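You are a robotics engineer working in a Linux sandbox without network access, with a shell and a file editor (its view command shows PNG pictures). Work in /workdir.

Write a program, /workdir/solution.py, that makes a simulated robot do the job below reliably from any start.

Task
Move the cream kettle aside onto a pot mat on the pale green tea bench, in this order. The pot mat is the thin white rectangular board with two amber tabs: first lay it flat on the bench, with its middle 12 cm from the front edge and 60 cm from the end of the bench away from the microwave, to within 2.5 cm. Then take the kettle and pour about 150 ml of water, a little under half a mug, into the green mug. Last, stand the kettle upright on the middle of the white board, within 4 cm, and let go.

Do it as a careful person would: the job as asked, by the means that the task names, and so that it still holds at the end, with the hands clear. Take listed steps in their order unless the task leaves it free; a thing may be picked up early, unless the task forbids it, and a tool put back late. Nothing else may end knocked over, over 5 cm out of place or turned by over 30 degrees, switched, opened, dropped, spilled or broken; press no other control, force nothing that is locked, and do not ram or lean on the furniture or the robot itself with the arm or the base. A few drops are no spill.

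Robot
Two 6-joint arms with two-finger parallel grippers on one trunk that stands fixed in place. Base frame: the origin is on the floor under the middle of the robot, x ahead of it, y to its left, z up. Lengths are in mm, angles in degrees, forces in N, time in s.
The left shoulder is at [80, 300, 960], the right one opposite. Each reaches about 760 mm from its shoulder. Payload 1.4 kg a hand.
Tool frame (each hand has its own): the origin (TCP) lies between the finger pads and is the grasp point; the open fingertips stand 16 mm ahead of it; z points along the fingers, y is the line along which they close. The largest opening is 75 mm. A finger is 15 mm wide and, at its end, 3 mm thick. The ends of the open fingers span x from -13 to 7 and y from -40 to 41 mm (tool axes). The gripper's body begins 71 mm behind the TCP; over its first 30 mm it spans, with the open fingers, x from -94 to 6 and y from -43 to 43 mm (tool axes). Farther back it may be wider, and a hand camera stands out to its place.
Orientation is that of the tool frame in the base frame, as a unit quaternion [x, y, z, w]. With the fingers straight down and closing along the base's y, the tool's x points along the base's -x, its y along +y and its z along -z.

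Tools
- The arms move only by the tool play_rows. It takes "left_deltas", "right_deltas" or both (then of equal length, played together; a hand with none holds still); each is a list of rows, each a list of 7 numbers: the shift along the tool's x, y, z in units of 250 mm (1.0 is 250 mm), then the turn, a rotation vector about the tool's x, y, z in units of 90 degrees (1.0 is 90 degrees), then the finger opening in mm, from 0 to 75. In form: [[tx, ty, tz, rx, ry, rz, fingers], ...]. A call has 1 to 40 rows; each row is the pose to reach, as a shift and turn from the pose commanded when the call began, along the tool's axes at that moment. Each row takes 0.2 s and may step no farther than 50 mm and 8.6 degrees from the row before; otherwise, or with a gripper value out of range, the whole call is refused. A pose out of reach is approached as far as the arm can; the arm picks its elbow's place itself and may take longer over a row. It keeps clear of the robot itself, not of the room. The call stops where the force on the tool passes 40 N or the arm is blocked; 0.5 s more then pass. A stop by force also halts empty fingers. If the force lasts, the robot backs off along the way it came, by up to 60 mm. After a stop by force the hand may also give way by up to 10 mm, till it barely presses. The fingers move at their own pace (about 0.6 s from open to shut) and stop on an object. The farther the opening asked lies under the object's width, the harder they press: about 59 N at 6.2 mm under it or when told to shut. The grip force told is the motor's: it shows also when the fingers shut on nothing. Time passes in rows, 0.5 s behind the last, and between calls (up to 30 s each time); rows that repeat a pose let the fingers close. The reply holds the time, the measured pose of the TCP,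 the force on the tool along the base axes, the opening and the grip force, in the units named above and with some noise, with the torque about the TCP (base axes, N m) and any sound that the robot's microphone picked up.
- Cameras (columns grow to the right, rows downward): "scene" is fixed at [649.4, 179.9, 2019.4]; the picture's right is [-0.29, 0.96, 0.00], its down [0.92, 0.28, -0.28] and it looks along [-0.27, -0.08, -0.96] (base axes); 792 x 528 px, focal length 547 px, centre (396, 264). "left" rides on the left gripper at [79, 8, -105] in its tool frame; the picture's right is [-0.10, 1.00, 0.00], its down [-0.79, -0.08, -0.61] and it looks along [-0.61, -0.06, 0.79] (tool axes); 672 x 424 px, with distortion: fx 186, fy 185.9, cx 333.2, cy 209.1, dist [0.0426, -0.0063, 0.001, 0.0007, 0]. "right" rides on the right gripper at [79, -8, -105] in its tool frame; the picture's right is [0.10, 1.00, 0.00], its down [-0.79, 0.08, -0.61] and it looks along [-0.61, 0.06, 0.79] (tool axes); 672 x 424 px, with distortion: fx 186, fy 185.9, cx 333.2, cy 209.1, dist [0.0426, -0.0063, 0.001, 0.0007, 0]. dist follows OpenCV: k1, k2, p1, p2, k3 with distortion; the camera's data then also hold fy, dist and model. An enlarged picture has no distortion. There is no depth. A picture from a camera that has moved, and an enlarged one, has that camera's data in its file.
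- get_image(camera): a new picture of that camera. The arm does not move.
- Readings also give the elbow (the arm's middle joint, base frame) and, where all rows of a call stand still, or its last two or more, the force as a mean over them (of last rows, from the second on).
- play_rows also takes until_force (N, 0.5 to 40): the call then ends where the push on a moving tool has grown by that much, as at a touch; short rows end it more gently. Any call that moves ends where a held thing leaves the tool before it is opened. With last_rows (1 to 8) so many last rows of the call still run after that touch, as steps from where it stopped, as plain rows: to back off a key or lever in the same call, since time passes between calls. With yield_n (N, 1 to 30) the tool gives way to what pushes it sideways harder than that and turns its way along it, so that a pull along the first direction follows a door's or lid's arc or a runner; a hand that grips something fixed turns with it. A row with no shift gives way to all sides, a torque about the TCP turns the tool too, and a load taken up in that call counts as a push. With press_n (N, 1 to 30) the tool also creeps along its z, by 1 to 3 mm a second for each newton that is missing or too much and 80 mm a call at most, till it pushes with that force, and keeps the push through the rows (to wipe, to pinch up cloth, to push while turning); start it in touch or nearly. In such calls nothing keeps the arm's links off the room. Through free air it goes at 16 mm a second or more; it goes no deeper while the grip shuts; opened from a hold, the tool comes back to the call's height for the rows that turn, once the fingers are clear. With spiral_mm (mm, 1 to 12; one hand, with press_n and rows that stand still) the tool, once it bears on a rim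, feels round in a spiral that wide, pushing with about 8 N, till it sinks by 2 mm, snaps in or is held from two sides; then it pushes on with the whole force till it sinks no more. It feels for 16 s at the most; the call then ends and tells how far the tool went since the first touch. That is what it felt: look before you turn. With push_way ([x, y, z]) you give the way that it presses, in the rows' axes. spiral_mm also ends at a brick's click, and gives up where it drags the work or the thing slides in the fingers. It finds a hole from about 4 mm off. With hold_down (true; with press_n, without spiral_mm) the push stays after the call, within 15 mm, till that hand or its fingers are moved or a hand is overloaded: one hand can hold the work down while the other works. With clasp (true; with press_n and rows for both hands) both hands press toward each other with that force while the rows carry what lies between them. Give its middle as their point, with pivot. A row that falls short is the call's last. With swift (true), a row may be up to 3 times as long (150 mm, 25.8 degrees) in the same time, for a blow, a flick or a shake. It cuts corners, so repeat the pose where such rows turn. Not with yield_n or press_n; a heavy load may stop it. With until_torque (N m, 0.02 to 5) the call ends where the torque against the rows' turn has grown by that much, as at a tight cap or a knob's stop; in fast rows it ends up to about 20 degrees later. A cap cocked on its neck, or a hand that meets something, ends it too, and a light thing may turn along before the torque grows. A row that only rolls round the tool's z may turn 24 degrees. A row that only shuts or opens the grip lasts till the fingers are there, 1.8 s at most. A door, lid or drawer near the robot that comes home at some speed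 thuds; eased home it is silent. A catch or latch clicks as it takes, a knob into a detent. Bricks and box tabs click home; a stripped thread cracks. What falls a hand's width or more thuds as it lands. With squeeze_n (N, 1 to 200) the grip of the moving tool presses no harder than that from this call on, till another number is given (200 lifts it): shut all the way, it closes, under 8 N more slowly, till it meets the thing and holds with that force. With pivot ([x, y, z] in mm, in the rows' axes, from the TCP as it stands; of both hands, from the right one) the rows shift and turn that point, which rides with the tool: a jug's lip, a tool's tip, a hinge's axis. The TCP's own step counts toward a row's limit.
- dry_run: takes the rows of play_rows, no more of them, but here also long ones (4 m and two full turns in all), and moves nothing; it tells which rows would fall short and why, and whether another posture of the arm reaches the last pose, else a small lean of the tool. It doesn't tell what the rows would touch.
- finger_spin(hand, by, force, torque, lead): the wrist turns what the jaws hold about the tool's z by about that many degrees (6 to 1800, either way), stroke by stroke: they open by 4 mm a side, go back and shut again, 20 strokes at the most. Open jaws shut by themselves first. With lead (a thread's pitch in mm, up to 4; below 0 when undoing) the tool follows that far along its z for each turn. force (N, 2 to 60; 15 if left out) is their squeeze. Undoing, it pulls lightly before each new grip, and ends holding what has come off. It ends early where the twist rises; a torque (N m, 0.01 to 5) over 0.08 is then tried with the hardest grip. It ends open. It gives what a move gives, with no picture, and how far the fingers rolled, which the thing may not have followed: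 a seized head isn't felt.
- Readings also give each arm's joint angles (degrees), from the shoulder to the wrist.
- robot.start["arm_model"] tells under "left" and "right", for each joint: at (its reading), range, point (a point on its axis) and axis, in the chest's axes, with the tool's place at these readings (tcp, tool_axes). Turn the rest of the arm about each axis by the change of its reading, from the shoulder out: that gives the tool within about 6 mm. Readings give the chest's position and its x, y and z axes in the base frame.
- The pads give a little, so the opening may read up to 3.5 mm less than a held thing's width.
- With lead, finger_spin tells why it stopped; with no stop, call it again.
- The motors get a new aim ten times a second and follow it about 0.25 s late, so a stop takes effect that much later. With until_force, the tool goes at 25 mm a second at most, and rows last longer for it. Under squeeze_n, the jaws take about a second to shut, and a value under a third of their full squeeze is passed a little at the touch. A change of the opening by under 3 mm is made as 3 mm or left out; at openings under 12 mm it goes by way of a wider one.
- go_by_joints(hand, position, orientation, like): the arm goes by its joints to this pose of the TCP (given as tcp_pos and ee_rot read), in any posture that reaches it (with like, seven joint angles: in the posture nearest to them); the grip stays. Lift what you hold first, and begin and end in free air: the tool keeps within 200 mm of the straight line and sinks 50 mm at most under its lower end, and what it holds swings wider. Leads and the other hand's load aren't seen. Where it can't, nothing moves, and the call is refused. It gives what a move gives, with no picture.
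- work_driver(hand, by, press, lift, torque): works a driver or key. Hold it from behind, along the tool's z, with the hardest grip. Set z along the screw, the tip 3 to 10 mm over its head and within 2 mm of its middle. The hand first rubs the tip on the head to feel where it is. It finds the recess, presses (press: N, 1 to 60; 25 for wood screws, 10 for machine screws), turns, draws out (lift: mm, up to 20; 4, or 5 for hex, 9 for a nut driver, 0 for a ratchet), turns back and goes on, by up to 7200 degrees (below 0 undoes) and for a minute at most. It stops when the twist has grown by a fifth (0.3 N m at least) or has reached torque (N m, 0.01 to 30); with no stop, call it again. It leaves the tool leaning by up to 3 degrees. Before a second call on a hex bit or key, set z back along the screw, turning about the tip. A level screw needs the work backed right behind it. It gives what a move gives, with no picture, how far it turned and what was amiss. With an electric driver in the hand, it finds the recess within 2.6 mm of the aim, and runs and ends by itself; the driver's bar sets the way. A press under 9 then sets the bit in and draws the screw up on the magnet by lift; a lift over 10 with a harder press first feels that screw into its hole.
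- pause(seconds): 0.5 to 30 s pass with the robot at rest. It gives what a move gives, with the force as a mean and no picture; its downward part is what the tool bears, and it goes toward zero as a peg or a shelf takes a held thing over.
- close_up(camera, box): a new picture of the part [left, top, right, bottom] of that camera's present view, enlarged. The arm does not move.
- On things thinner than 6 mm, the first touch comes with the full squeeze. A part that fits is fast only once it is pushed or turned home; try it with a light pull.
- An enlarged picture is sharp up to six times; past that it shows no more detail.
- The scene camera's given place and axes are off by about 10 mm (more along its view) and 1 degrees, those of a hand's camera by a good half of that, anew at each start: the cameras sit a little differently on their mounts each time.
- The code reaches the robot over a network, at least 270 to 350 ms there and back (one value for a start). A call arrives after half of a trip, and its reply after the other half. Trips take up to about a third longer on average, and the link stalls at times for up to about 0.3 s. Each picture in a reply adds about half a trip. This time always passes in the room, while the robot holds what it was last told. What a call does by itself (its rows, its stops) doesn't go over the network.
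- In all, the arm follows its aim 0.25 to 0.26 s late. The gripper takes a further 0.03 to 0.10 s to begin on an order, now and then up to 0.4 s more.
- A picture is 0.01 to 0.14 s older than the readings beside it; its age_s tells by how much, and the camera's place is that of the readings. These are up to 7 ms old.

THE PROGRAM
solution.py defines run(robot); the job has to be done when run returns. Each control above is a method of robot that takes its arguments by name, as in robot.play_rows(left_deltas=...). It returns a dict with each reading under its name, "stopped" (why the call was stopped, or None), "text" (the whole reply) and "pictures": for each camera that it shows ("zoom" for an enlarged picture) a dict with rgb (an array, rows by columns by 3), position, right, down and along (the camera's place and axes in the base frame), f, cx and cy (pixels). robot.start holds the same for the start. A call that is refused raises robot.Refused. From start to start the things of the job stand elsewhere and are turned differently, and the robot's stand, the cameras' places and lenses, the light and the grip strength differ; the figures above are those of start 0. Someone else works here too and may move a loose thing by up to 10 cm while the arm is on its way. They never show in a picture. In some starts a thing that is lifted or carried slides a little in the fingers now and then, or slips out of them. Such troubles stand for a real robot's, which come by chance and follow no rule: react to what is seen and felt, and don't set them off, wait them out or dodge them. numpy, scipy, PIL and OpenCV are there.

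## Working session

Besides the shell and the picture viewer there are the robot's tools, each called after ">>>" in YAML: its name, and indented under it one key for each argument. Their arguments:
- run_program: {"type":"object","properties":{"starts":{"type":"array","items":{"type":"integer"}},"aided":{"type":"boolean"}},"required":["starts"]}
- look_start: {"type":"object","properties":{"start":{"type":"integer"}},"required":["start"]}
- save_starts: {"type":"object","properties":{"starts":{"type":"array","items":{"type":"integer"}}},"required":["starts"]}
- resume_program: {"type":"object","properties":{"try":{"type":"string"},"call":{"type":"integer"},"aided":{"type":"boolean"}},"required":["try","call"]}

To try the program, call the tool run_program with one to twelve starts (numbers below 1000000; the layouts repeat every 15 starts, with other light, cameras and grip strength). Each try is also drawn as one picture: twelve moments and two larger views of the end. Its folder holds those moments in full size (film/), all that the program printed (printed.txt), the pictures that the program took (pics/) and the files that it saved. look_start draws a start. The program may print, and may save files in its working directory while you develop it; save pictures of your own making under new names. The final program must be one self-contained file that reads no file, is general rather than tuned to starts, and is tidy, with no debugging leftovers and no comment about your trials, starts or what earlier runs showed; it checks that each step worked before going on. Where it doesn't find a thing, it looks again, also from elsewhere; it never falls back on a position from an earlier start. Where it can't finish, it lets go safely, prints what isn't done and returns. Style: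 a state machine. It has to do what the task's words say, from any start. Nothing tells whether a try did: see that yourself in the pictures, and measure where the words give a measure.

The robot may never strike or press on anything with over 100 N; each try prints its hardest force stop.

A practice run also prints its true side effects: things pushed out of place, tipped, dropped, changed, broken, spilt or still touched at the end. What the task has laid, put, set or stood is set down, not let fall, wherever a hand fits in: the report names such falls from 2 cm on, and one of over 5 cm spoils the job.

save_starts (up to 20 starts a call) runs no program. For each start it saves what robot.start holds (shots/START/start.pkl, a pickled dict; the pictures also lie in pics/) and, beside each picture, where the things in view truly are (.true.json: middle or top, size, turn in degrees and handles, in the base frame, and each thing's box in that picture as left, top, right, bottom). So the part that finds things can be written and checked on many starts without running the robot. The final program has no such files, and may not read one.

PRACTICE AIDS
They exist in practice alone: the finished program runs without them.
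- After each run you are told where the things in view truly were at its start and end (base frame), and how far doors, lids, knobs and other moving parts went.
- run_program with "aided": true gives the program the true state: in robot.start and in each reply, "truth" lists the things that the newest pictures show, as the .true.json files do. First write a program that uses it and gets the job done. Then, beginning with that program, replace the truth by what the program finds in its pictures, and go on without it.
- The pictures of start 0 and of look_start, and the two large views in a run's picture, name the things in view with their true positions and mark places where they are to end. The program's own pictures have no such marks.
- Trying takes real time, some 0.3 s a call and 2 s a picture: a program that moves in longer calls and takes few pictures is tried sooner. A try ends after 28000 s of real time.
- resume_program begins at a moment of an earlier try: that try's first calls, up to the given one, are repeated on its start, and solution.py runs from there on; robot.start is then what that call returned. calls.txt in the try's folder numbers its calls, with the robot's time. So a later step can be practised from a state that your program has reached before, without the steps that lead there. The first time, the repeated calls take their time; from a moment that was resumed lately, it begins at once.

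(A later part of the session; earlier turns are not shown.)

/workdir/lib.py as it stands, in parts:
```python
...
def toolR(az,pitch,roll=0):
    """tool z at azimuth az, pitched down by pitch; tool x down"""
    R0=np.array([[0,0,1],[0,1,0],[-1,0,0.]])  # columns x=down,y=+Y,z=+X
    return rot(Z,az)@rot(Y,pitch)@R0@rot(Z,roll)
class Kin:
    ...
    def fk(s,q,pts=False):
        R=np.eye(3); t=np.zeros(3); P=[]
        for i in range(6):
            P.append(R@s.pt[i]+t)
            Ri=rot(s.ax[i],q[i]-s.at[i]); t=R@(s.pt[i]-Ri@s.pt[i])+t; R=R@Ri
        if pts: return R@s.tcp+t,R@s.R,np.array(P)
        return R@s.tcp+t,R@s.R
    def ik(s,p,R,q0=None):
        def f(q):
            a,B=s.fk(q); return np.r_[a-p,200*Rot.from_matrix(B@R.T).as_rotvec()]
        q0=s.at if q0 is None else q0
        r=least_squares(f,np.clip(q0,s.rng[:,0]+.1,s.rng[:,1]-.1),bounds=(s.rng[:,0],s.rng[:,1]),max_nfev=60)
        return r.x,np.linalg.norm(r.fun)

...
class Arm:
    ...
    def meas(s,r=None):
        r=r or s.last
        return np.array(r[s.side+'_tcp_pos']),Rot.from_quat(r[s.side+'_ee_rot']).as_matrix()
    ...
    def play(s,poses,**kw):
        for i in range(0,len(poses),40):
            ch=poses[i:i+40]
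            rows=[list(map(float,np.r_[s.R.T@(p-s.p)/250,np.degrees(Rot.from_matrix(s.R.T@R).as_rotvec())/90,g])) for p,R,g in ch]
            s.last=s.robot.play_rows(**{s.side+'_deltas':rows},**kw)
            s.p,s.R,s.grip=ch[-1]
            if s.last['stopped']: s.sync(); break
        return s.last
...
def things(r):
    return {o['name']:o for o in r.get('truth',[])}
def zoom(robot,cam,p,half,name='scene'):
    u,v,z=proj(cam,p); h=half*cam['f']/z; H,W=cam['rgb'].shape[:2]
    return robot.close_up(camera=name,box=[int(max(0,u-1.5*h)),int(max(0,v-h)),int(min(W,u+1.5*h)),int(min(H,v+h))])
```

>>> run_program:
  starts: [13]
  aided: true

```text
start 13: the program ran to its end; ended at 30 s after 23 calls; force stops 1, the hardest at 40 N; side effects: kettle is still touched; picture: runs/003_start13/film.png
truly, at the start (base frame, mm): place mat blank middle [472.0, -237.0, 902.0], turned -90.0 degrees; tea bench top [608.0, 100.0, 900.0], turned -90.0 degrees; kettle middle [688.0, 87.0, 1014.0], turned -90.0 degrees; mug middle [447.0, 234.0, 947.0], turned 135.0 degrees; microwave power dial middle [438.0, 417.0, 1094.0], turned to 180.0 degrees (shut 0.0, open 180.0); teaspoon middle [417.0, -520.0, 907.0], turned -90.0 degrees; kitchen scale tare button middle [489.0, -555.0, 919.0], slid to -0.0 (shut 0.0, open 2.0); tea bench first drawer middle [511.0, 430.0, 797.0], slid to 0.0 (shut 0.0, open 320.0); kitchen scale middle [575.0, -500.0, 909.0], turned -90.0 degrees; microwave door middle [466.0, 646.0, 1041.0], turned to 0.0 degrees (shut 0.0, open 100.0); kettle switch middle [591.0, 63.0, 938.0], turned to 0.0 degrees (shut 0.0, open 14.0); tea bench second drawer middle [511.0, -230.0, 797.0], slid to 0.0 (shut 0.0, open 320.0);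 toaster browning dial middle [587.0, -230.0, 938.0], turned to 100.0 degrees (shut 0.0, open 250.0); kettle lid middle [689.0, 115.0, 1115.0], turned to -0.0 degrees (shut 0.0, open 82.0); kettle base middle [688.0, 118.0, 911.0], turned -90.0 degrees
truly, at the end (base frame, mm): place mat blank middle [472.0, -237.0, 902.0], turned -90.0 degrees; tea bench top [608.0, 100.0, 900.0], turned -90.0 degrees; kettle middle [689.0, 80.0, 1017.0], turned -91.0 degrees; mug middle [447.0, 234.0, 947.0], turned 135.0 degrees; kettle lid middle [696.0, 104.0, 1119.0], turned to -0.0 degrees (shut 0.0, open 82.0); kettle switch middle [588.0, 61.0, 947.0], turned to 0.0 degrees (shut 0.0, open 14.0); kettle base middle [688.0, 118.0, 911.0], turned -90.0 degrees; toaster lever middle [696.0, -200.0, 1026.0], slid to -0.0 (shut 0.0, open 76.0); toaster middle [727.0, -200.0, 995.0], turned -90.0 degrees; toaster cancel button middle [590.0, -170.0, 938.0], slid to -0.0 (shut 0.0, open 2.0); teaspoon middle [417.0, -520.0, 907.0], turned -90.0 degrees; toaster browning dial middle [587.0, -230.0, 938.0], turned to 100.0 degrees (shut 0.0, open 250.0); kitchen scale tare button middle [489.0, -555.0, 919.0], slid to -0.0 (shut 0.0, open 2.0); kitchen scale middle [575.0, -500.0, 909.0], turned -90.0 degrees; tea bench second drawer middle [511.0, -230.0, 797.0], slid to 0.0 (shut 0.0, open 320.0); mug middle [816.0, -360.0, 947.0], turned 30.0 degrees
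truly, parts that move: microwave power dial turns from 0 (shut) to 180 (open) degrees: 180 at the start, 180 to 180 on the way, 180 at the end; kitchen scale tare button slides from 0 (shut) to 2 (open) mm: -0 at the start, -0 to -0 on the way, -0 at the end; tea bench first drawer slides from 0 (shut) to 320 (open) mm: 0 at the start, 0 to 0 on the way, 0 at the end; microwave door turns from 0 (shut) to 100 (open) degrees: 0 at the start, 0 to 0 on the way, 0 at the end; kettle switch turns from 0 (shut) to 14 (open) degrees: 0 at the start, 0 to 0 on the way, 0 at the end; tea bench second drawer slides from 0 (shut) to 320 (open) mm: 0 at the start, 0 to 0 on the way, 0 at the end; toaster browning dial turns from 0 (shut) to 250 (open) degrees: 100 at the start, 100 to 100 on the way, 100 at the end; kettle lid turns from 0 (shut) to 82 (open) degrees: -0 at the start, -0 to -0 on the way, -0 at the end
re from after the stop); the commanded pose is now the measured one 
[corr] t=7.8 p=[ 582.     9.7 1058.9] dp=[ 0.5  1.7 -3. ] dR=[-0.6  0.7 -0.2] F=[-1.6, 2.2, -0.3] M=[-0.03, 0.09, -0.07] gap=65.0 gf=0.0 q=[35.8, 26.3, 0.0, 86.6, -8.6, 116.8, 7.2] stop=None 
[near] t=11.6 p=[ 647.1   -3.8 1048.1] dp=[-2.2 -2.2  0.8] dR=[-0.9  0.   0. ] F=[-5.7, 3.5, -1.4] M=[-0.07, -0.05, 0.05] gap=65.0 gf=0.0 q=[32.9, 41.3, 0.0, 66.2, -4.5, 114.2, 6.4] stop=None 
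[in] t=15.0 p=[ 692.5  -11.  1042.1] dp=[-0.3 -3.3  4.1] dR=[-0.9 -0.1  0. ] F=[-8.1, 3.8, -1.9] M=[-0.08, -0.04, 0.04] gap=65.0 gf=0.1 q=[31.0, 55.3, 0.0, 42.7, 4.7, 112.3, 5.8] stop=None 
[shut] t=18.6 p=[ 693.5   -9.3 1040.6] dp=[ 0.7 -1.6  2.6] dR=[-2.3  0.4  0.5] F=[-6.8, 4.0, 0.6] M=[-0.4, 0.13, 0.02] gap=22.8 gf=58.1 q=[30.7, 55.4, 0.0, 42.6, 5.0, 112.2, 7.4] stop=None 
{'name': 'kettle', 'centre': [688.0, 81.0, 1014.0], 'size': [219.0, 156.0, 196.0], 'yaw': -89.0, 'tilt': 1, 'foot_top_z': [915.0, 1114.0], 'handles': [[690.0, -13.0, 1028.0]]}
[lift] t=21.6 p=[ 693.6   -9.5 1041.9] dp=[  0.8  -1.8 -16.1] dR=[-2.3  1.9  0.8] F=[-8.2, 4.9, -4.0] M=[-0.6, -0.38, 0.04] gap=22.8 gf=58.3 q=[30.6, 57.1, 0.0, 37.7, 9.7, 112.1, 8.3] stop=None 
{'name': 'kettle', 'centre': [689.0, 81.0, 1014.0], 'size': [219.0, 156.0, 196.0], 'yaw': -89.0, 'tilt': 1, 'foot_top_z': [915.0, 1114.0], 'handles': [[690.0, -12.0, 1028.0]]}
[lift] t=24.5 p=[ 694.2  -10.1 1043.1] dp=[  1.4  -2.4 -34.9] dR=[-1.5  3.9  0.2] F=[-3.2, 3.4, -3.4] M=[-0.69, -0.54, 0.01] gap=22.8 gf=57.7 q=[30.5, 61.1, 0.0, 28.0, 17.7, 111.3, 8.4] stop=None 
{'name': 'kettle', 'centre': [691.0, 81.0, 1016.0], 'size': [219.0, 156.0, 196.0], 'yaw': -90.0, 'tilt': 2, 'foot_top_z': [913.0, 1118.0], 'handles': [[690.0, -13.0, 1028.0]]}
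[lift] t=26.4 p=[ 692.1  -10.4 1043.9] dp=[ -0.7  -2.7 -54.1] dR=[-1.2  5.3  0.1] F=[1.1, 1.3, -3.6] M=[-0.65, -0.49, -0.04] gap=22.8 gf=57.7 q=[30.5, 64.4, 0.0, 20.0, 24.0, 111.0, 8.8] stop=None 
{'name': 'kettle', 'centre': [689.0, 80.0, 1017.0], 'size': [219.0, 156.0, 196.0], 'yaw': -91.0, 'tilt': 3, 'foot_top_z': [912.0, 1122.0], 'handles': [[689.0, -14.0, 1029.0]]}
[lift] t=28.2 p=[ 690.8   -9.7 1046.2] dp=[ -2.   -2.  -71.8] dR=[-1.2  5.4 -0.1] F=[-5.4, 3.8, -5.8] M=[-0.79, -0.6, -0.05] gap=22.8 gf=57.9 q=[30.5, 64.2, 0.0, 19.6, 24.7, 110.8, 8.8] stop=None 
{'name': 'kettle', 'centre': [689.0, 80.0, 1017.0], 'size': [219.0, 156.0, 196.0], 'yaw': -91.0, 'tilt': 4, 'foot_top_z': [911.0, 1124.0], 'handles': [[688.0, -14.0, 1029.0]]}
```

```bash
cd /workdir; cat runs/003_start13/printed.txt | head -40 | cut -c1-400; cat runs/003_start13/calls.txt; ls runs/003_start13/pics
```

```text
[pre] t=0.9 p=[ 305.4  302.8 1033. ] dp=[-276.1  294.8  -38.9] dR=[ 5.8 77.8  7.1] F=[-0.1, -0.1, -0.1] M=[-0.02, 0.01, 0.0] gap=65.0 gf=0.0 q=[-0.4, 4.8, 0.0, 87.4, 87.7, 90.4, -0.3] stop=None 
time_s: 0.9
left_tcp_pos: [305.4, 302.8, 1033.0]
left_ee_rot: [-0.001, 1.0, 0.004, 0.0]
left_force: [-0.1, -0.1, -0.1]
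left_moment: [-0.02, 0.01, 0.0]
left_finger_gap: 65.0
left_grip_force: 0.0
left_joint angles: [-0.4, 4.8, 0.0, 87.4, 87.7, 90.4, -0.3]
left_elbow: [102.0, 300.1, 1223.0]
left hand out of reach, approached as far as the arm can: row 1 (row 1: joint 4 at its end (1 is at the shoulder); short by 23.0 mm and 0.0 degrees)
right_tcp_pos: [236.6, -462.1, 1034.7]
right_ee_rot: [0.003, 1.0, -0.004, -0.001]
right_force: [0.0, 0.6, -0.2]
right_moment: [0.03, -0.03, 0.04]
right_finger_gap: 74.9
right_grip_force: 0.1
right_joint angles: [-36.1, 1.4, 0.0, 90.8, 87.7, 90.4, -35.8]
right_elbow: [80.9, -315.1, 1223.9]
left joints allow a turn about the tool's z of: [120.0, -120.0]
chest position: [-0.0, 0.0, 959.9]
chest axes: [[1.0, 0.0, 0.0], [0.0, 1.0, 0.0], [0.0, 0.0, 1.0]] dict_keys([])
[corr] t=3.7 p=[343.5 199.  912.7] dp=[0. 0. 0.] dR=[0. 0. 0.] F=[-2.4, 0.4, 0.7] M=[-0.01, 0.0, 0.04] gap=65.0 gf=0.0 q=[25.2, -12.9, 0.0, 136.4, 21.7, 104.6, 16.5] stop=stopped in row 10 (left hand): the force on the tool passed its limit at 40 N (the readings are from after the stop); the commanded pose is now the measured one 
[corr] t=7.8 p=[ 582.     9.7 1058.9] dp=[ 0.5  1.7 -3. ] dR=[-0.6  0.7 -0.2] F=[-1.6, 2.2, -0.3] M=[-0.03, 0.09, -0.07] gap=65.0 gf=0.0 q=[35.8, 26.3, 0.0, 86.6, -8.6, 116.8, 7.2] stop=None 
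[near] t=11.6 p=[ 647.1   -3.8 1048.1] dp=[-2.2 -2.2  0.8] dR=[-0.9  0.   0. ] F=[-5.7, 3.5, -1.4] M=[-0.07, -0.05, 0.05] gap=65.0 gf=0.0 q=[32.9, 41.3, 0.0, 66.2, -4.5, 114.2, 6.4] stop=None 
[in] t=15.0 p=[ 692.5  -11.  1042.1] dp=[-0.3 -3.3  4.1] dR=[-0.9 -0.1  0. ] F=[-8.1, 3.8, -1.9] M=[-0.08, -0.04, 0.04] gap=65.0 gf=0.1 q=[31.0, 55.3, 0.0, 42.7, 4.7, 112.3, 5.8] stop=None 
[shut] t=18.6 p=[ 693.5   -9.3 1040.6] dp=[ 0.7 -1.6  2.6] dR=[-2.3  0.4  0.5] F=[-6.8, 4.0, 0.6] M=[-0.4, 0.13, 0.02] gap=22.8 gf=58.1 q=[30.7, 55.4, 0.0, 42.6, 5.0, 112.2, 7.4] stop=None 
{'name': 'kettle', 'centre': [688.0, 81.0, 1014.0], 'size': [219.0, 156.0, 196.0], 'yaw': -89.0, 'tilt': 1, 'foot_top_z': [915.0, 1114.0], 'handles': [[690.0, -13.0, 1028.0]]}
[lift] t=21.6 p=[ 693.6   -9.5 1041.9] dp=[  0.8  -1.8 -16.1] dR=[-2.3  1.9  0.8] F=[-8.2, 4.9, -4.0] M=[-0.6, -0.38, 0.04] gap=22.8 gf=58.3 q=[30.6, 57.1, 0.0, 37.7, 9.7, 112.1, 8.3] stop=None 
{'name': 'kettle', 'centre': [689.0, 81.0, 1014.0], 'size': [219.0, 156.0, 196.0], 'yaw': -89.0, 'tilt': 1, 'foot_top_z': [915.0, 1114.0], 'handles': [[690.0, -12.0, 1028.0]]}
[lift] t=24.5 p=[ 694.2  -10.1 1043.1] dp=[  1.4  -2.4 -34.9] dR=[-1.5  3.9  0.2] F=[-3.2, 3.4, -3.4] M=[-0.69, -0.54, 0.01] gap=22.8 gf=57.7 q=[30.5, 61.1, 0.0, 28.0, 17.7, 111.3, 8.4] stop=None 
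{'name': 'kettle', 'centre': [691.0, 81.0, 1016.0], 'size': [219.0, 156.0, 196.0], 'yaw': -90.0, 'tilt': 2, 'foot_top_z': [913.0, 1118.0], 'handles': [[690.0, -13.0, 1028.0]]}
[lift] t=26.4 p=[ 692.1  -10.4 1043.9] dp=[ -0.7  -2.7 -54.1] dR=[-1.2  5.3  0.1] F=[1.1, 1.3, -3.6] M=[-0.65, -0.49, -0.04] gap=22.8 gf=57.7 q=[30.5, 64.4, 0.0, 20.0, 24.0, 111.0, 8.8] stop=None 
{'name': 'kettle', 'centre': [689.0, 80.0, 1017.0], 'size': [219.0, 156.0, 196.0], 'yaw': -91.0, 'tilt': 3, 'foot_top_z': [912.0, 1122.0], 'handles': [[689.0, -14.0, 1029.0]]}
[lift] t=28.2 p=[ 690.8   -9.7 1046.2] dp=[ -2.   -2.  -71.8] dR=[-1.2  5.4 -0.1] F=[-5.4, 3.8, -5.8] M=[-0.79, -0.6, -0.05] gap=22.8 gf=57.9 q=[30.5, 64.2, 0.0, 19.6, 24.7, 110.8, 8.8] stop=None 
{'name': 'kettle', 'centre': [689.0, 80.0, 1017.0], 'size': [219.0, 156.0, 196.0], 'yaw': -91.0, 'tilt': 4, 'foot_top_z': [911.0, 1124.0], 'handles': [[688.0, -14.0, 1029.0]]}
1 0.9 s play_rows
2 3.7 s play_rows
3 7.8 s play_rows
4 8.2 s get_image
5 8.7 s close_up
6 11.6 s play_rows
7 12.0 s get_image
8 12.6 s close_up
9 15.0 s play_rows
10 15.4 s get_image
11 16.0 s close_up
12 18.6 s play_rows
13 19.1 s close_up
14 21.6 s play_rows
15 21.9 s get_image
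16 24.5 s play_rows
17 24.9 s get_image
18 26.4 s play_rows
19 26.7 s get_image
20 28.2 s play_rows
21 28.6 s get_image
22 29.2 s get_image
23 29.7 s close_up
000_left.json
000_left.png
000_right.json
000_right.png
000_scene.json
000_scene.png
005_left.json
005_left.png
006_zoom.json
006_zoom.png
008_left.json
008_left.png
009_zoom.json
009_zoom.png
012_left.json
012_left.png
013_zoom.json
013_zoom.png
015_zoom.json
015_zoom.png
018_scene.json
018_scene.png
020_scene.json
020_scene.png
022_scene.json
022_scene.png
024_scene.json
024_scene.png
025_left.json
025_left.png
026_zoom.json
026_zoom.png
```

View /workdir/runs/003_start13/film.png

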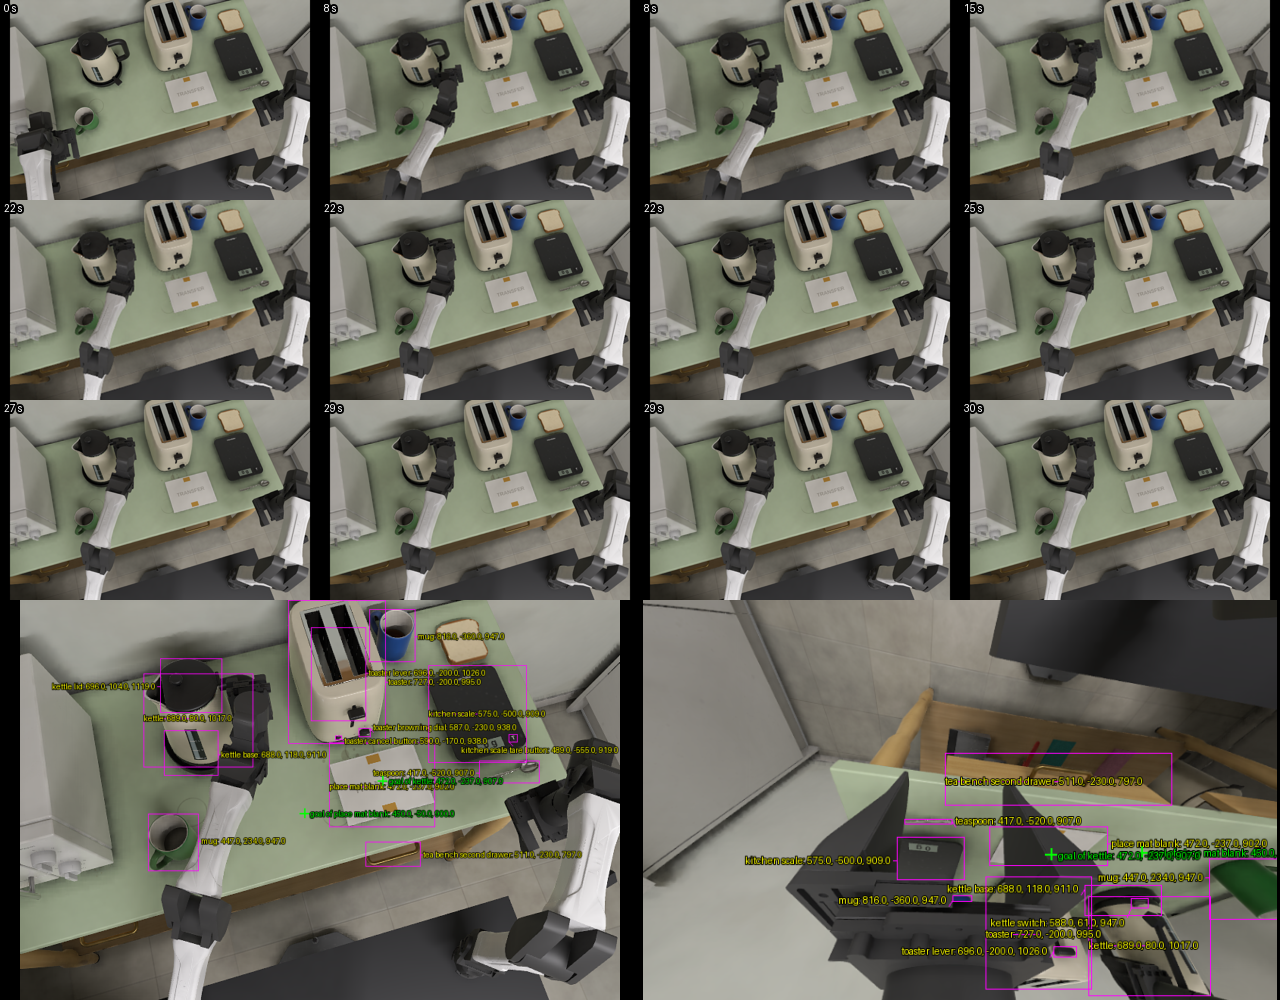

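```bash
cd /workdir; cat > mont.py <<'EOF'
import sys
from PIL import Image, ImageDraw
out=sys.argv[1]; cols=int(sys.argv[2]); fs=sys.argv[3:]
ims=[Image.open(f).convert('RGB') for f in fs]
w=max(i.width for i in ims); h=max(i.height for i in ims)
rows=(len(ims)+cols-1)//cols
sc=min(1,1600/(w*cols))
M=Image.new('RGB',(w*cols,h*rows))
for k,(i,f) in enumerate(zip(ims,fs)):
    ImageDraw.Draw(i).text((4,4),'/'.join(f.split('/')[-3:]),fill=(255,0,0))
    M.paste(i,((k%cols)*w,(k//cols)*h))
if sc<1: M=M.resize((int(M.width*sc),int(M.height*sc)),Image.LANCZOS)
M.save(out)
EOF
d=runs/003_start13/pics; python3 mont.py tmp/a.png 2 $d/005_left.png $d/008_left.png $d/012_left.png $d/026_zoom.png
python3 -c "
from lib import *
import pickle
s=pickle.load(open('shots/13/start.pkl','rb'))
k=Kin(s,'left')
D=[([693.5,-9.3,1040.6],[0.7,-1.6,2.6],[-2.3,.4,.5],[-6.8,4,.6],[-.4,.13,.02],[30.7,55.4,42.6,5,112.2,7.4]),
([693.6,-9.5,1041.9],[.8,-1.8,-16.1],[-2.3,1.9,.8],[-8.2,4.9,-4],[-.6,-.38,.04],[30.6,57.1,37.7,9.7,112.1,8.3]),
([694.2,-10.1,1043.1],[1.4,-2.4,-34.9],[-1.5,3.9,.2],[-3.2,3.4,-3.4],[-.69,-.54,.01],[30.5,61.1,28,17.7,111.3,8.4]),
([692.1,-10.4,1043.9],[-.7,-2.7,-54.1],[-1.2,5.3,.1],[1.1,1.3,-3.6],[-.65,-.49,-.04],[30.5,64.4,20,24,111,8.8]),
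([690.8,-9.7,1046.2],[-2,-2,-71.8],[-1.2,5.4,-.1],[-5.4,3.8,-5.8],[-.79,-.6,-.05],[30.5,64.2,19.6,24.7,110.8,8.8])]
for p,dp,dR,F,M,q in D:
    q=np.array(q);a,B,P=k.fk(q,True)
    qc,e=k.ik(a-dp,Rot.from_rotvec(-np.radians(dR)).as_matrix()@B,q)
    tau=[]
    for i in range(6):
        d=np.zeros(6);d[i]=.01;a2,B2=k.fk(q+d)
        tau.append(((a2-a)/1000@F+Rot.from_matrix(B2@B.T).as_rotvec()@M)/np.radians(.01))
    print(a-p,q-qc,round(e,1),np.round(tau,2).tolist())
"
```

```text
[0.1 0.1 0.1] [-0.1  0.5 -1.5  1.1 -0.1  2.4] 0.0 [-0.45, -1.14, 0.17, 0.52, 0.37, 0.27]
[0.4 0.4 0.7] [-0.1  1.   0.4  0.3 -0.   3.3] 0.0 [-0.61, 1.31, 1.79, 1.17, 0.43, 0.36]
[ 0.  -0.3 -0.4] [-0.3  1.5  2.   0.4 -0.9  3.4] 0.0 [-1.17, 1.14, 0.93, 0.38, 0.3, 0.45]
[ 0.  -0.  -0.8] [-0.2  0.5  6.2 -0.6 -0.9  4.1] 4.0 [-1.12, 1.73, 0.84, -0.04, 0.05, 0.47]
[-0.1 -0.5 -0.2] [-0.2  2.   5.8 -0.1 -0.8  4.5] 10.9 [-0.67, 2.46, 1.84, 1.03, 0.15, 0.5]
```

View /workdir/tmp/a.png

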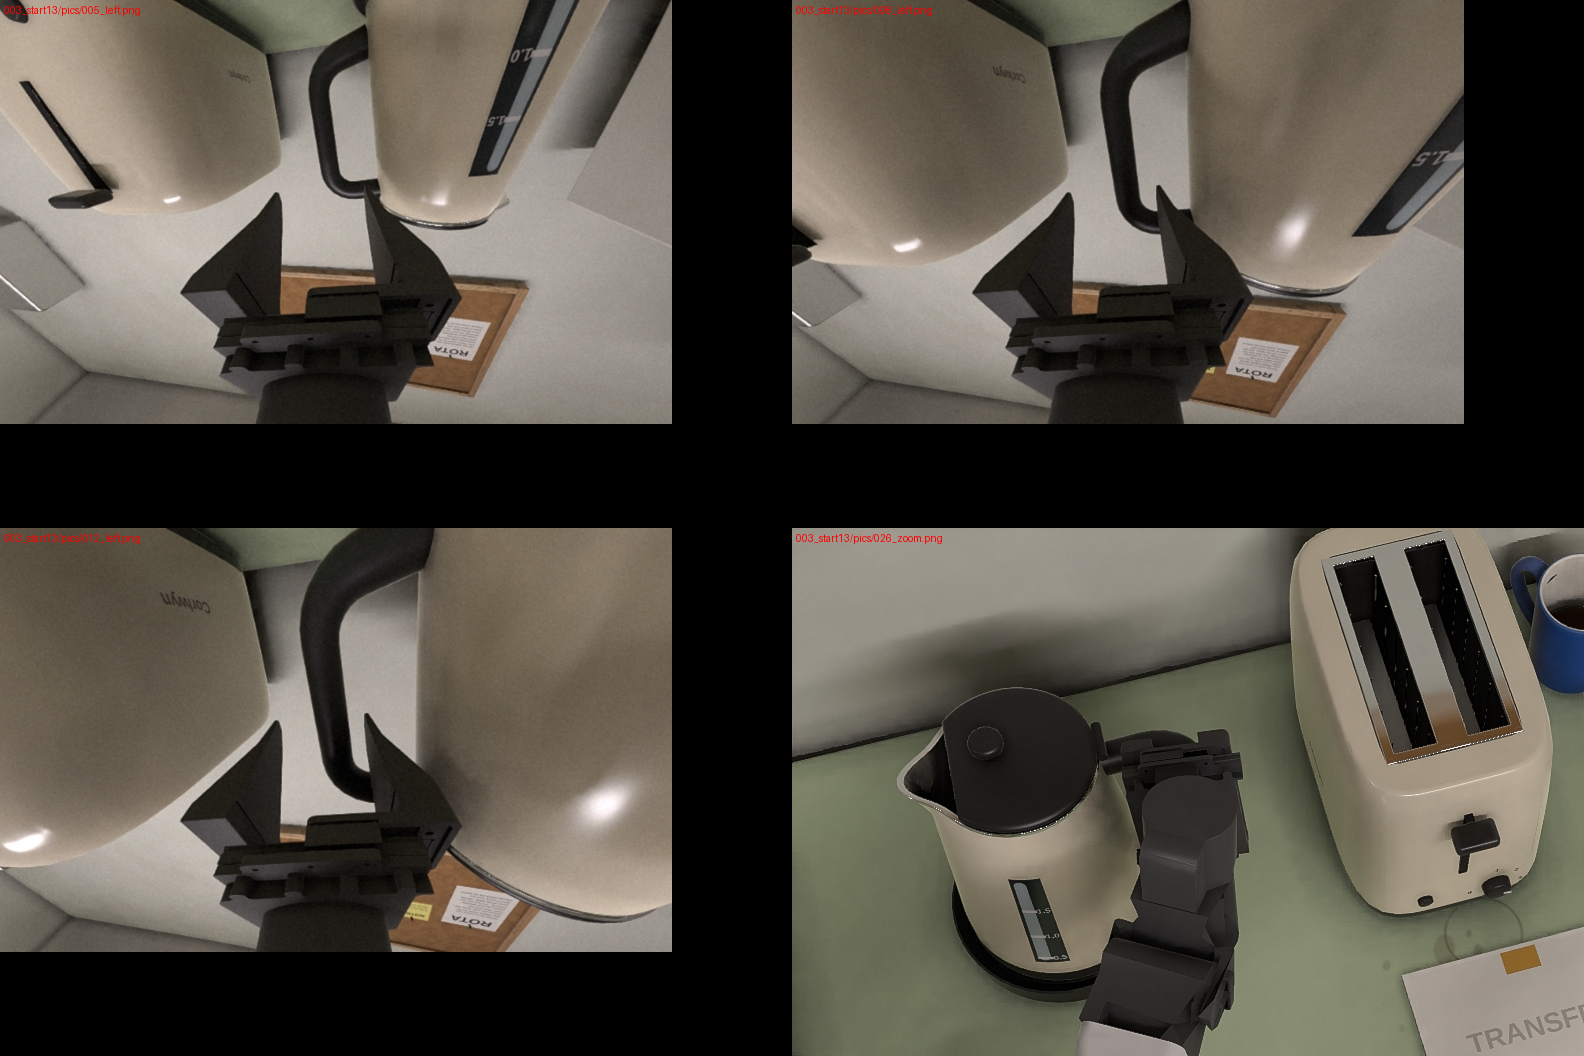

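```bash
cd /workdir; cat >> lib.py <<'EOF'

def rod(a,t):
    K=np.array([[0,-a[2],a[1]],[a[2],0,-a[0]],[-a[1],a[0],0]])
    return np.eye(3)+np.sin(t)*K+(1-np.cos(t))*K@K
def rvec(R): return cv2.Rodrigues(R)[0].ravel()
KP=np.array([80,80,80,40,10,10.])
class JArm(Arm):
    def __init__(s,robot,side):
        super().__init__(robot,side); s.k=Kin(robot.start,side)
        s.q=s.qm(); s.qc=s.q.copy(); s.dp,s.dR=s.p,s.R; s.W=0; s.com=np.array([30,125,0.]); s.bias=np.zeros(6)
    def qm(s): return np.delete(np.array(s.last[s.side+'_joint angles']),2)
    def fkj(s,q):
        k=s.k;R=np.eye(3); t=np.zeros(3); P=[];A=[]
        for i in range(6):
            P.append(R@k.pt[i]+t); A.append(R@k.ax[i])
            Ri=rod(k.ax[i],np.radians(q[i]-k.at[i])); t=R@(k.pt[i]-Ri@k.pt[i])+t; R=R@Ri
        return R@k.tcp+t,R@k.R,np.array(P),np.array(A)
    def ik(s,p,R,q):
        q=q.copy()
        for it in range(30):
            a,B,P,A=s.fkj(q); e=np.r_[p-a,200*rvec(R@B.T)]
            if np.linalg.norm(e)<.05: break
            J=np.c_[np.cross(A,a-P),200*A].T
            d=np.degrees(np.linalg.solve(J.T@J+25*np.eye(6),J.T@e))
            q=np.clip(q+d*min(1,15/np.abs(d).max()),s.k.rng[:,0]+1,s.k.rng[:,1]-1)
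        return q,np.linalg.norm(e)
    def tau(s,q,W):
        a,B,P,A=s.fkj(q); c=a+B@s.com
        return np.cross(A,c-P)@np.array([0,0,-W])/1000
    def move(s,ways,step=25,turn=5,hold=0,grip=None,W=None,**kw):
        sp,sR=s.p,s.R; s.p,s.R=s.dp,s.dR
        path=s.path(ways,step,turn,hold,grip); s.p,s.R=sp,sR
        W0=s.W; W1=W0 if W is None else W; n=len(path)-hold; out=[]
        for i,(p,R,g) in enumerate(path):
            s.q,e=s.ik(p,R,s.q)
            if e>2: print('IK miss',e,p,s.q)
            w=W0+(W1-W0)*min(1,(i+1)/n)
            s.qc=s.q-np.degrees(s.tau(s.q,w)/KP)+s.bias
            a,B,_,_=s.fkj(s.qc); out.append((a,Rot.from_matrix(B).as_matrix(),g))
        s.W=W1; s.dp,s.dR=p,R
        rows=[];a0,B0=s.p,s.R
        for a,B,g in out:
            rv=rvec(B@B0.T); m=max(1,int(np.ceil(max(np.linalg.norm(a-a0)/48,np.degrees(np.linalg.norm(rv))/8.2))))
            for i in range(1,m+1): rows.append((a0+(a-a0)*i/m,cv2.Rodrigues(rv*i/m)[0]@B0,g))
            a0,B0=a,B
        r=s.play(rows,**kw)
        if 'reach' in r['text']: print('REACH',[l for l in r['text'].split('\n') if 'reach' in l])
        return r
    def show(s,tag=''):
        r=s.last; p,R=s.meas(); k=s.side; q=s.qm()
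        a,B,P,A=s.fkj(q); tau=np.cross(A,a-P)@np.array(r[k+'_force'])/1000+A@np.array(r[k+'_moment'])
        extra=[l for l in r['text'].split('\n') if not l.startswith(('left_','right_','chest','time_s','left joints','right joints'))]
        print(f"[{tag}] t={r['time_s']} p={p} err={p-s.dp} dR={np.degrees(rvec(R@s.dR.T))} F={r[k+'_force']} M={r[k+'_moment']} gap={r[k+'_finger_gap']} gf={r[k+'_grip_force']}\n      q={q} q-qc={q-s.qc} tau={np.round(tau,2).tolist()} tau1N={np.round(s.tau(q,1),3).tolist()} {extra}")
EOF
cat > solution.py <<'EOF'
import sys; sys.path.insert(0,'/workdir')
from lib import *
def run(robot):
    s=robot.start; T=things(s); cam=s['pictures']['scene']
    L=JArm(robot,'left')
    h=np.array(T['kettle']['handles'][0])+[0,3,10]
    R=toolR(0,8,7)
    L.move([((330,260,1080),toolR(-10,65)),((420,120,1130),toolR(-20,30)),(h-110*R[:,2]+[0,0,10],R)],grip=65,hold=2); L.show('pre')
    L.move([(h-40*R[:,2],None)],step=10,hold=2); L.show('near')
    robot.get_image(camera='left')
    L.move([(h,None)],step=10,hold=2); L.show('in')
    robot.get_image(camera='left')
    L.move([(None,None)],grip=0,hold=5); L.show('shut')
    r=robot.get_image(camera='left'); print(things(r)['kettle'])
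    for W in (4,7,9,11):
        L.move([(L.dp+[0,0,8],None)],step=2,hold=3,W=W); L.show(f'lift {W}')
        r=robot.get_image(camera='left'); print(things(r)['kettle'])
    for dz in (40,-20,20):
        L.move([(L.dp+[-20,0,dz],None)],step=8,hold=3); L.show(f'lift {W}')
        r=robot.get_image(camera='left'); print(things(r)['kettle'])
    zoom(robot,cam,h,200)
EOF
```

```text
(no output)
```

>>> run_program:
  starts: [13]
  aided: true

```text
start 13: the program ran to its end; ended at 39 s after 22 calls; force stops 0; side effects: kettle is still touched; kettle doesn't lie flat; picture: runs/004_start13/film.png
truly, at the start (base frame, mm): place mat blank middle [472.0, -237.0, 902.0], turned -90.0 degrees; tea bench top [608.0, 100.0, 900.0], turned -90.0 degrees; kettle middle [688.0, 87.0, 1014.0], turned -90.0 degrees; mug middle [447.0, 234.0, 947.0], turned 135.0 degrees; microwave power dial middle [438.0, 417.0, 1094.0], turned to 180.0 degrees (shut 0.0, open 180.0); teaspoon middle [417.0, -520.0, 907.0], turned -90.0 degrees; kitchen scale tare button middle [489.0, -555.0, 919.0], slid to -0.0 (shut 0.0, open 2.0); tea bench first drawer middle [511.0, 430.0, 797.0], slid to 0.0 (shut 0.0, open 320.0); kitchen scale middle [575.0, -500.0, 909.0], turned -90.0 degrees; microwave door middle [466.0, 646.0, 1041.0], turned to 0.0 degrees (shut 0.0, open 100.0); kettle switch middle [591.0, 63.0, 938.0], turned to 0.0 degrees (shut 0.0, open 14.0); tea bench second drawer middle [511.0, -230.0, 797.0], slid to 0.0 (shut 0.0, open 320.0); toaster browning dial middle [587.0, -230.0, 938.0], turned to 100.0 degrees (shut 0.0, open 250.0); kettle lid middle [689.0, 115.0, 1115.0], turned to -0.0 degrees (shut 0.0, open 82.0); kettle base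 middle [688.0, 118.0, 911.0], turned -90.0 degrees
truly, at the end (base frame, mm): place mat blank middle [472.0, -237.0, 902.0], turned -90.0 degrees; tea bench top [608.0, 100.0, 900.0], turned -90.0 degrees; kettle middle [631.0, 76.0, 1028.0], turned -100.0 degrees; mug middle [447.0, 234.0, 947.0], turned 135.0 degrees; kettle lid middle [643.0, 79.0, 1132.0], turned to -0.0 degrees (shut 0.0, open 82.0); kettle switch middle [526.0, 85.0, 959.0], turned to -0.0 degrees (shut 0.0, open 14.0); toaster cancel button middle [590.0, -170.0, 938.0], slid to -0.0 (shut 0.0, open 2.0); toaster lever middle [696.0, -200.0, 1026.0], slid to -0.0 (shut 0.0, open 76.0); kettle base middle [688.0, 118.0, 912.0], turned -90.0 degrees; toaster middle [727.0, -200.0, 995.0], turned -90.0 degrees; teaspoon middle [417.0, -520.0, 907.0], turned -90.0 degrees; toaster browning dial middle [587.0, -230.0, 938.0], turned to 100.0 degrees (shut 0.0, open 250.0); kitchen scale tare button middle [489.0, -555.0, 919.0], slid to -0.0 (shut 0.0, open 2.0); tea bench second drawer middle [511.0, -230.0, 797.0], slid to 0.0 (shut 0.0, open 320.0); kitchen scale middle [575.0, -500.0, 909.0], turned -90.0 degrees; mug middle [816.0, -360.0, 947.0], turned 30.0 degrees
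truly, parts that move: microwave power dial turns from 0 (shut) to 180 (open) degrees: 180 at the start, 180 to 180 on the way, 180 at the end; kitchen scale tare button slides from 0 (shut) to 2 (open) mm: -0 at the start, -0 to -0 on the way, -0 at the end; tea bench first drawer slides from 0 (shut) to 320 (open) mm: 0 at the start, 0 to 0 on the way, 0 at the end; microwave door turns from 0 (shut) to 100 (open) degrees: 0 at the start, 0 to 0 on the way, 0 at the end; kettle switch turns from 0 (shut) to 14 (open) degrees: 0 at the start, 0 to 0 on the way, -0 at the end; tea bench second drawer slides from 0 (shut) to 320 (open) mm: 0 at the start, 0 to 0 on the way, 0 at the end; toaster browning dial turns from 0 (shut) to 250 (open) degrees: 100 at the start, 100 to 100 on the way, 100 at the end; kettle lid turns from 0 (shut) to 82 (open) degrees: -0 at the start, -0 to -0 on the way, -0 at the end
 'kettle', 'centre': [690.0, 83.0, 1019.0], 'size': [219.0, 156.0, 196.0], 'yaw': -95.0, 'tilt': 9, 'foot_top_z': [904.0, 1134.0], 'handles': [[681.0, -12.0, 1020.0]]}
[lift 11] t=26.0 p=[ 677.5   -3.5 1042.1] err=[-10.5   0.5 -28.9] dR=[ 3.4  6.2 -1.6] F=[-6.8, 3.0, -12.0] M=[-1.41, 0.04, 0.09] gap=23.4 gf=57.9
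      q=[ 33.5  56.4  38.2  12.1 121.4  -1.5] q-qc=[ 0.1  4.3  4.6  8.  -3.7  8.6] tau=[0.12, 6.6, 5.04, 2.34, -0.12, 1.37] tau1N=[0.0, 0.592, 0.372, 0.123, -0.056, 0.132] []
{'name': 'kettle', 'centre': [688.0, 86.0, 1020.0], 'size': [219.0, 156.0, 196.0], 'yaw': -96.0, 'tilt': 11, 'foot_top_z': [900.0, 1141.0], 'handles': [[678.0, -8.0, 1018.0]]}
[lift 11] t=29.7 p=[ 658.    -7.4 1037.6] err=[-10.   -3.4 -73.4] dR=[ 2.8 11.6 -2.5] F=[-8.3, 5.1, -1.8] M=[-0.59, -0.08, 0.04] gap=22.8 gf=57.8
      q=[ 34.2  54.9  37.1  20.8 120.2   2.4] q-qc=[-0.3  6.6  5.3 10.6 -6.1 12.2] tau=[-0.54, 0.01, 1.1, 1.15, 0.48, 0.39] tau1N=[0.0, 0.577, 0.36, 0.114, -0.073, 0.128] ['stops so far: 1', 'stopped in row 9 (left hand): the arm was blocked; the commanded pose is now the measured one']
{'name': 'kettle', 'centre': [674.0, 86.0, 1022.0], 'size': [219.0, 156.0, 196.0], 'yaw': -99.0, 'tilt': 13, 'foot_top_z': [896.0, 1147.0], 'handles': [[661.0, -8.0, 1017.0]]}
[lift 11] t=33.7 p=[ 634.5   -9.5 1032.2] err=[-13.5  -5.5 -58.8] dR=[ 5.6  9.8 -3.6] F=[-7.7, 5.8, -4.5] M=[-0.7, -0.02, 0.04] gap=22.8 gf=58.0
      q=[ 36.1  46.1  55.8   9.4 121.8  -0.9] q-qc=[ 0.3  6.   4.4 10.3 -5.7  8.7] tau=[-0.99, 1.7, 2.6, 1.55, 0.51, 0.51] tau1N=[0.0, 0.555, 0.365, 0.112, -0.071, 0.131] ['stops so far: 2', 'stopped in row 10 (left hand): the arm was blocked; the commanded pose is now the measured one']
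{'name': 'kettle', 'centre': [653.0, 83.0, 1022.0], 'size': [219.0, 156.0, 196.0], 'yaw': -100.0, 'tilt': 15, 'foot_top_z': [894.0, 1150.0], 'handles': [[637.0, -10.0, 1012.0]]}
[lift 11] t=37.7 p=[ 615.   -15.5 1041.8] err=[-13.  -11.5 -69.2] dR=[ 5.1 10.  -3.4] F=[-4.9, 2.2, -4.5] M=[-0.77, 0.31, 0.15] gap=23.1 gf=57.8
      q=[ 37.9  42.6  59.5   9.8 123.6   0.4] q-qc=[ 0.8  6.9  5.   9.  -5.3  9.7] tau=[0.18, 2.1, 2.31, 1.21, -0.05, 0.76] tau1N=[0.0, 0.536, 0.357, 0.105, -0.073, 0.131] ['stops so far: 3', 'stopped in row 10 (left hand): the arm was blocked; the commanded pose is now the measured one']
{'name': 'kettle', 'centre': [631.0, 76.0, 1028.0], 'size': [219.0, 156.0, 196.0], 'yaw': -100.0, 'tilt': 15, 'foot_top_z': [900.0, 1156.0], 'handles': [[617.0, -17.0, 1021.0]]}
```

```bash
cd /workdir; d=$(ls -d runs/* | tail -1); cat $d/printed.txt; ls $d/pics/*.png
```

```text
[pre] t=5.8 p=[ 578.7   -1.1 1066.4] err=[-0.4  2.9  2.1] dR=[-0.1  0.5 -0. ] F=[-4.6, 4.3, -0.8] M=[-0.01, 0.08, -0.07] gap=65.0 gf=0.2
      q=[ 40.3  29.9  83.2 -12.1 129.7   0.1] q-qc=[-0.3 -0.5 -0.   1.1 -0.5  0.3] tau=[-0.78, -0.16, 1.18, 0.72, 0.6, -0.18] tau1N=[0.0, 0.486, 0.355, 0.106, -0.039, 0.132] []
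[near] t=8.7 p=[ 645.9   -5.7 1048.7] err=[-2.5 -1.7  4.1] dR=[-0.6 -0.4  0.1] F=[-5.4, 4.0, -1.6] M=[-0.05, -0.04, 0.03] gap=65.0 gf=0.0
      q=[ 36.   44.1  65.1  -9.8 125.6  -0.9] q-qc=[ 0.2 -0.5  0.5 -0.4  0.2  0.4] tau=[-0.73, 0.36, 1.34, 0.78, 0.66, -0.11] tau1N=[0.0, 0.557, 0.373, 0.122, -0.033, 0.131] []
[in] t=11.5 p=[ 685.8   -5.  1044.4] err=[-2.2 -1.   5.4] dR=[-0.7 -0.4  0. ] F=[-6.7, 4.1, -0.5] M=[-0.07, -0.07, 0.05] gap=65.0 gf=0.1
      q=[ 33.6  54.5  47.5  -3.  123.2  -1.4] q-qc=[ 0.2 -0.8  0.7 -0.5  0.2  0.4] tau=[-0.57, -0.42, 0.67, 0.61, 0.71, -0.1] tau1N=[0.0, 0.598, 0.383, 0.131, -0.031, 0.131] []
[shut] t=14.5 p=[ 686.5   -8.9 1043.4] err=[-1.5 -4.9  4.4] dR=[-3.7 -0.6  0.1] F=[-4.8, 3.2, 0.1] M=[-0.57, 0.08, 0.02] gap=23.4 gf=57.5
      q=[ 33.6  54.7  47.5  -3.5 122.8   1.6] q-qc=[ 0.2 -0.6  0.7 -1.  -0.2  3.4] tau=[-0.54, -0.8, 0.1, 0.17, 0.45, 0.43] tau1N=[0.0, 0.601, 0.386, 0.134, -0.029, 0.128] []
{'name': 'kettle', 'centre': [688.0, 80.0, 1016.0], 'size': [219.0, 156.0, 196.0], 'yaw': -89.0, 'tilt': 3, 'foot_top_z': [912.0, 1120.0], 'handles': [[689.0, -14.0, 1026.0]]}
[lift 4] t=17.4 p=[ 685.3  -10.5 1044.1] err=[-2.7 -6.5 -2.9] dR=[-2.7  1.3 -0.9] F=[-7.5, 3.9, -7.2] M=[-1.09, 0.14, -0.06] gap=23.4 gf=58.3
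      q=[ 33.5  55.5  43.9   1.6 121.7   1.5] q-qc=[ 0.1  1.8  0.3  2.9 -2.1  6.3] tau=[-0.05, 3.65, 3.34, 1.69, 0.22, 0.93] tau1N=[0.0, 0.602, 0.385, 0.133, -0.037, 0.129] []
{'name': 'kettle', 'centre': [690.0, 78.0, 1017.0], 'size': [219.0, 156.0, 196.0], 'yaw': -92.0, 'tilt': 5, 'foot_top_z': [910.0, 1124.0], 'handles': [[687.0, -16.0, 1025.0]]}
[lift 7] t=20.2 p=[ 682.7   -8.9 1043.8] err=[ -5.3  -4.9 -11.2] dR=[-0.7  2.8 -1.2] F=[-6.8, 4.1, -8.3] M=[-1.22, 0.03, -0.02] gap=23.4 gf=58.0
      q=[ 33.5  55.6  42.5   4.7 121.5   0.5] q-qc=[ 0.1  2.9  2.1  4.5 -2.8  7.6] tau=[-0.44, 4.25, 3.63, 1.74, 0.21, 1.07] tau1N=[0.0, 0.599, 0.381, 0.13, -0.043, 0.13] []
{'name': 'kettle', 'centre': [690.0, 80.0, 1018.0], 'size': [219.0, 156.0, 196.0], 'yaw': -94.0, 'tilt': 7, 'foot_top_z': [907.0, 1129.0], 'handles': [[684.0, -15.0, 1023.0]]}
[lift 9] t=23.1 p=[ 679.8   -6.7 1043.1] err=[ -8.2  -2.7 -19.9] dR=[ 1.2  4.7 -1.4] F=[-3.2, 0.8, -9.0] M=[-1.38, 0.05, -0.01] gap=23.4 gf=57.9
      q=[ 33.5  56.   40.    9.  121.4  -0.3] q-qc=[ 0.1  3.7  2.8  6.9 -3.3  8.3] tau=[0.49, 5.01, 3.5, 1.36, -0.41, 1.37] tau1N=[0.0, 0.595, 0.376, 0.126, -0.05, 0.131] []
{'name': 'kettle', 'centre': [690.0, 83.0, 1019.0], 'size': [219.0, 156.0, 196.0], 'yaw': -95.0, 'tilt': 9, 'foot_top_z': [904.0, 1134.0], 'handles': [[681.0, -12.0, 1020.0]]}
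[lift 11] t=26.0 p=[ 677.5   -3.5 1042.1] err=[-10.5   0.5 -28.9] dR=[ 3.4  6.2 -1.6] F=[-6.8, 3.0, -12.0] M=[-1.41, 0.04, 0.09] gap=23.4 gf=57.9
      q=[ 33.5  56.4  38.2  12.1 121.4  -1.5] q-qc=[ 0.1  4.3  4.6  8.  -3.7  8.6] tau=[0.12, 6.6, 5.04, 2.34, -0.12, 1.37] tau1N=[0.0, 0.592, 0.372, 0.123, -0.056, 0.132] []
{'name': 'kettle', 'centre': [688.0, 86.0, 1020.0], 'size': [219.0, 156.0, 196.0], 'yaw': -96.0, 'tilt': 11, 'foot_top_z': [900.0, 1141.0], 'handles': [[678.0, -8.0, 1018.0]]}
[lift 11] t=29.7 p=[ 658.    -7.4 1037.6] err=[-10.   -3.4 -73.4] dR=[ 2.8 11.6 -2.5] F=[-8.3, 5.1, -1.8] M=[-0.59, -0.08, 0.04] gap=22.8 gf=57.8
      q=[ 34.2  54.9  37.1  20.8 120.2   2.4] q-qc=[-0.3  6.6  5.3 10.6 -6.1 12.2] tau=[-0.54, 0.01, 1.1, 1.15, 0.48, 0.39] tau1N=[0.0, 0.577, 0.36, 0.114, -0.073, 0.128] ['stops so far: 1', 'stopped in row 9 (left hand): the arm was blocked; the commanded pose is now the measured one']
{'name': 'kettle', 'centre': [674.0, 86.0, 1022.0], 'size': [219.0, 156.0, 196.0], 'yaw': -99.0, 'tilt': 13, 'foot_top_z': [896.0, 1147.0], 'handles': [[661.0, -8.0, 1017.0]]}
[lift 11] t=33.7 p=[ 634.5   -9.5 1032.2] err=[-13.5  -5.5 -58.8] dR=[ 5.6  9.8 -3.6] F=[-7.7, 5.8, -4.5] M=[-0.7, -0.02, 0.04] gap=22.8 gf=58.0
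      q=[ 36.1  46.1  55.8   9.4 121.8  -0.9] q-qc=[ 0.3  6.   4.4 10.3 -5.7  8.7] tau=[-0.99, 1.7, 2.6, 1.55, 0.51, 0.51] tau1N=[0.0, 0.555, 0.365, 0.112, -0.071, 0.131] ['stops so far: 2', 'stopped in row 10 (left hand): the arm was blocked; the commanded pose is now the measured one']
{'name': 'kettle', 'centre': [653.0, 83.0, 1022.0], 'size': [219.0, 156.0, 196.0], 'yaw': -100.0, 'tilt': 15, 'foot_top_z': [894.0, 1150.0], 'handles': [[637.0, -10.0, 1012.0]]}
[lift 11] t=37.7 p=[ 615.   -15.5 1041.8] err=[-13.  -11.5 -69.2] dR=[ 5.1 10.  -3.4] F=[-4.9, 2.2, -4.5] M=[-0.77, 0.31, 0.15] gap=23.1 gf=57.8
      q=[ 37.9  42.6  59.5   9.8 123.6   0.4] q-qc=[ 0.8  6.9  5.   9.  -5.3  9.7] tau=[0.18, 2.1, 2.31, 1.21, -0.05, 0.76] tau1N=[0.0, 0.536, 0.357, 0.105, -0.073, 0.131] ['stops so far: 3', 'stopped in row 10 (left hand): the arm was blocked; the commanded pose is now the measured one']
{'name': 'kettle', 'centre': [631.0, 76.0, 1028.0], 'size': [219.0, 156.0, 196.0], 'yaw': -100.0, 'tilt': 15, 'foot_top_z': [900.0, 1156.0], 'handles': [[617.0, -17.0, 1021.0]]}
runs/004_start13/pics/000_left.png
runs/004_start13/pics/000_right.png
runs/004_start13/pics/000_scene.png
runs/004_start13/pics/004_left.png
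runs/004_start13/pics/007_left.png
runs/004_start13/pics/009_left.png
runs/004_start13/pics/012_left.png
runs/004_start13/pics/014_left.png
runs/004_start13/pics/017_left.png
runs/004_start13/pics/019_left.png
runs/004_start13/pics/022_left.png
runs/004_start13/pics/024_left.png
runs/004_start13/pics/027_left.png
runs/004_start13/pics/028_zoom.png
```

```bash
cd /workdir; sed -i 's/KP=np.array(\[80,80,80,40,10,10.\])/KP=np.array([80,80,80,10,10,10.])/' lib.py
python3 - <<'EOF'
s=open('/workdir/lib.py').read()
s=s.replace("""q-qc={q-s.qc} tau""","""|p-pc|={np.linalg.norm(p-s.p):.0f} q-qc={q-s.qc} tau""")
s+='''
def kt(r):
    T=things(r); k=T.get('kettle'); 
    if k: print('      kettle',k['centre'],'yaw',k['yaw'],'tilt',k['tilt'],'h',k['handles'][0],'lid',T.get('kettle lid',{}).get('centre'),T.get('kettle lid',{}).get('axis'),T.get('kettle lid',{}).get('now'),{a:b for a,b in k.items() if a not in('name','centre','size','yaw','tilt','handles','foot_top_z')})
'''
open('/workdir/lib.py','w').write(s)
EOF
cat > solution.py <<'EOF'
import sys; sys.path.insert(0,'/workdir')
from lib import *
def run(robot):
    s=robot.start; T=things(s); cam=s['pictures']['scene']
    L=JArm(robot,'left')
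    h=np.array(T['kettle']['handles'][0])+[3,8,10]
    R=toolR(0,5,-7)
    L.move([((330,260,1080),toolR(-10,65)),((420,120,1130),toolR(-20,30)),(h-110*R[:,2]+[0,0,10],R)],grip=65,hold=2); L.show('pre')
    L.move([(h,None)],step=10,hold=2); L.show('in')
    robot.get_image(camera='left')
    L.move([(None,None)],grip=0,hold=5); L.show('shut')
    r=robot.get_image(camera='left'); kt(r)
    for W in (5,8,10,11,12,13,14):
        r=L.move([(L.dp+[0,0,3],None)],step=1,hold=3,W=W); L.show(f'lift {W}')
        if r['stopped']: break
        r=robot.get_image(camera='left'); kt(r)
    zoom(robot,cam,h,200)
EOF
```

```text
(no output)
```

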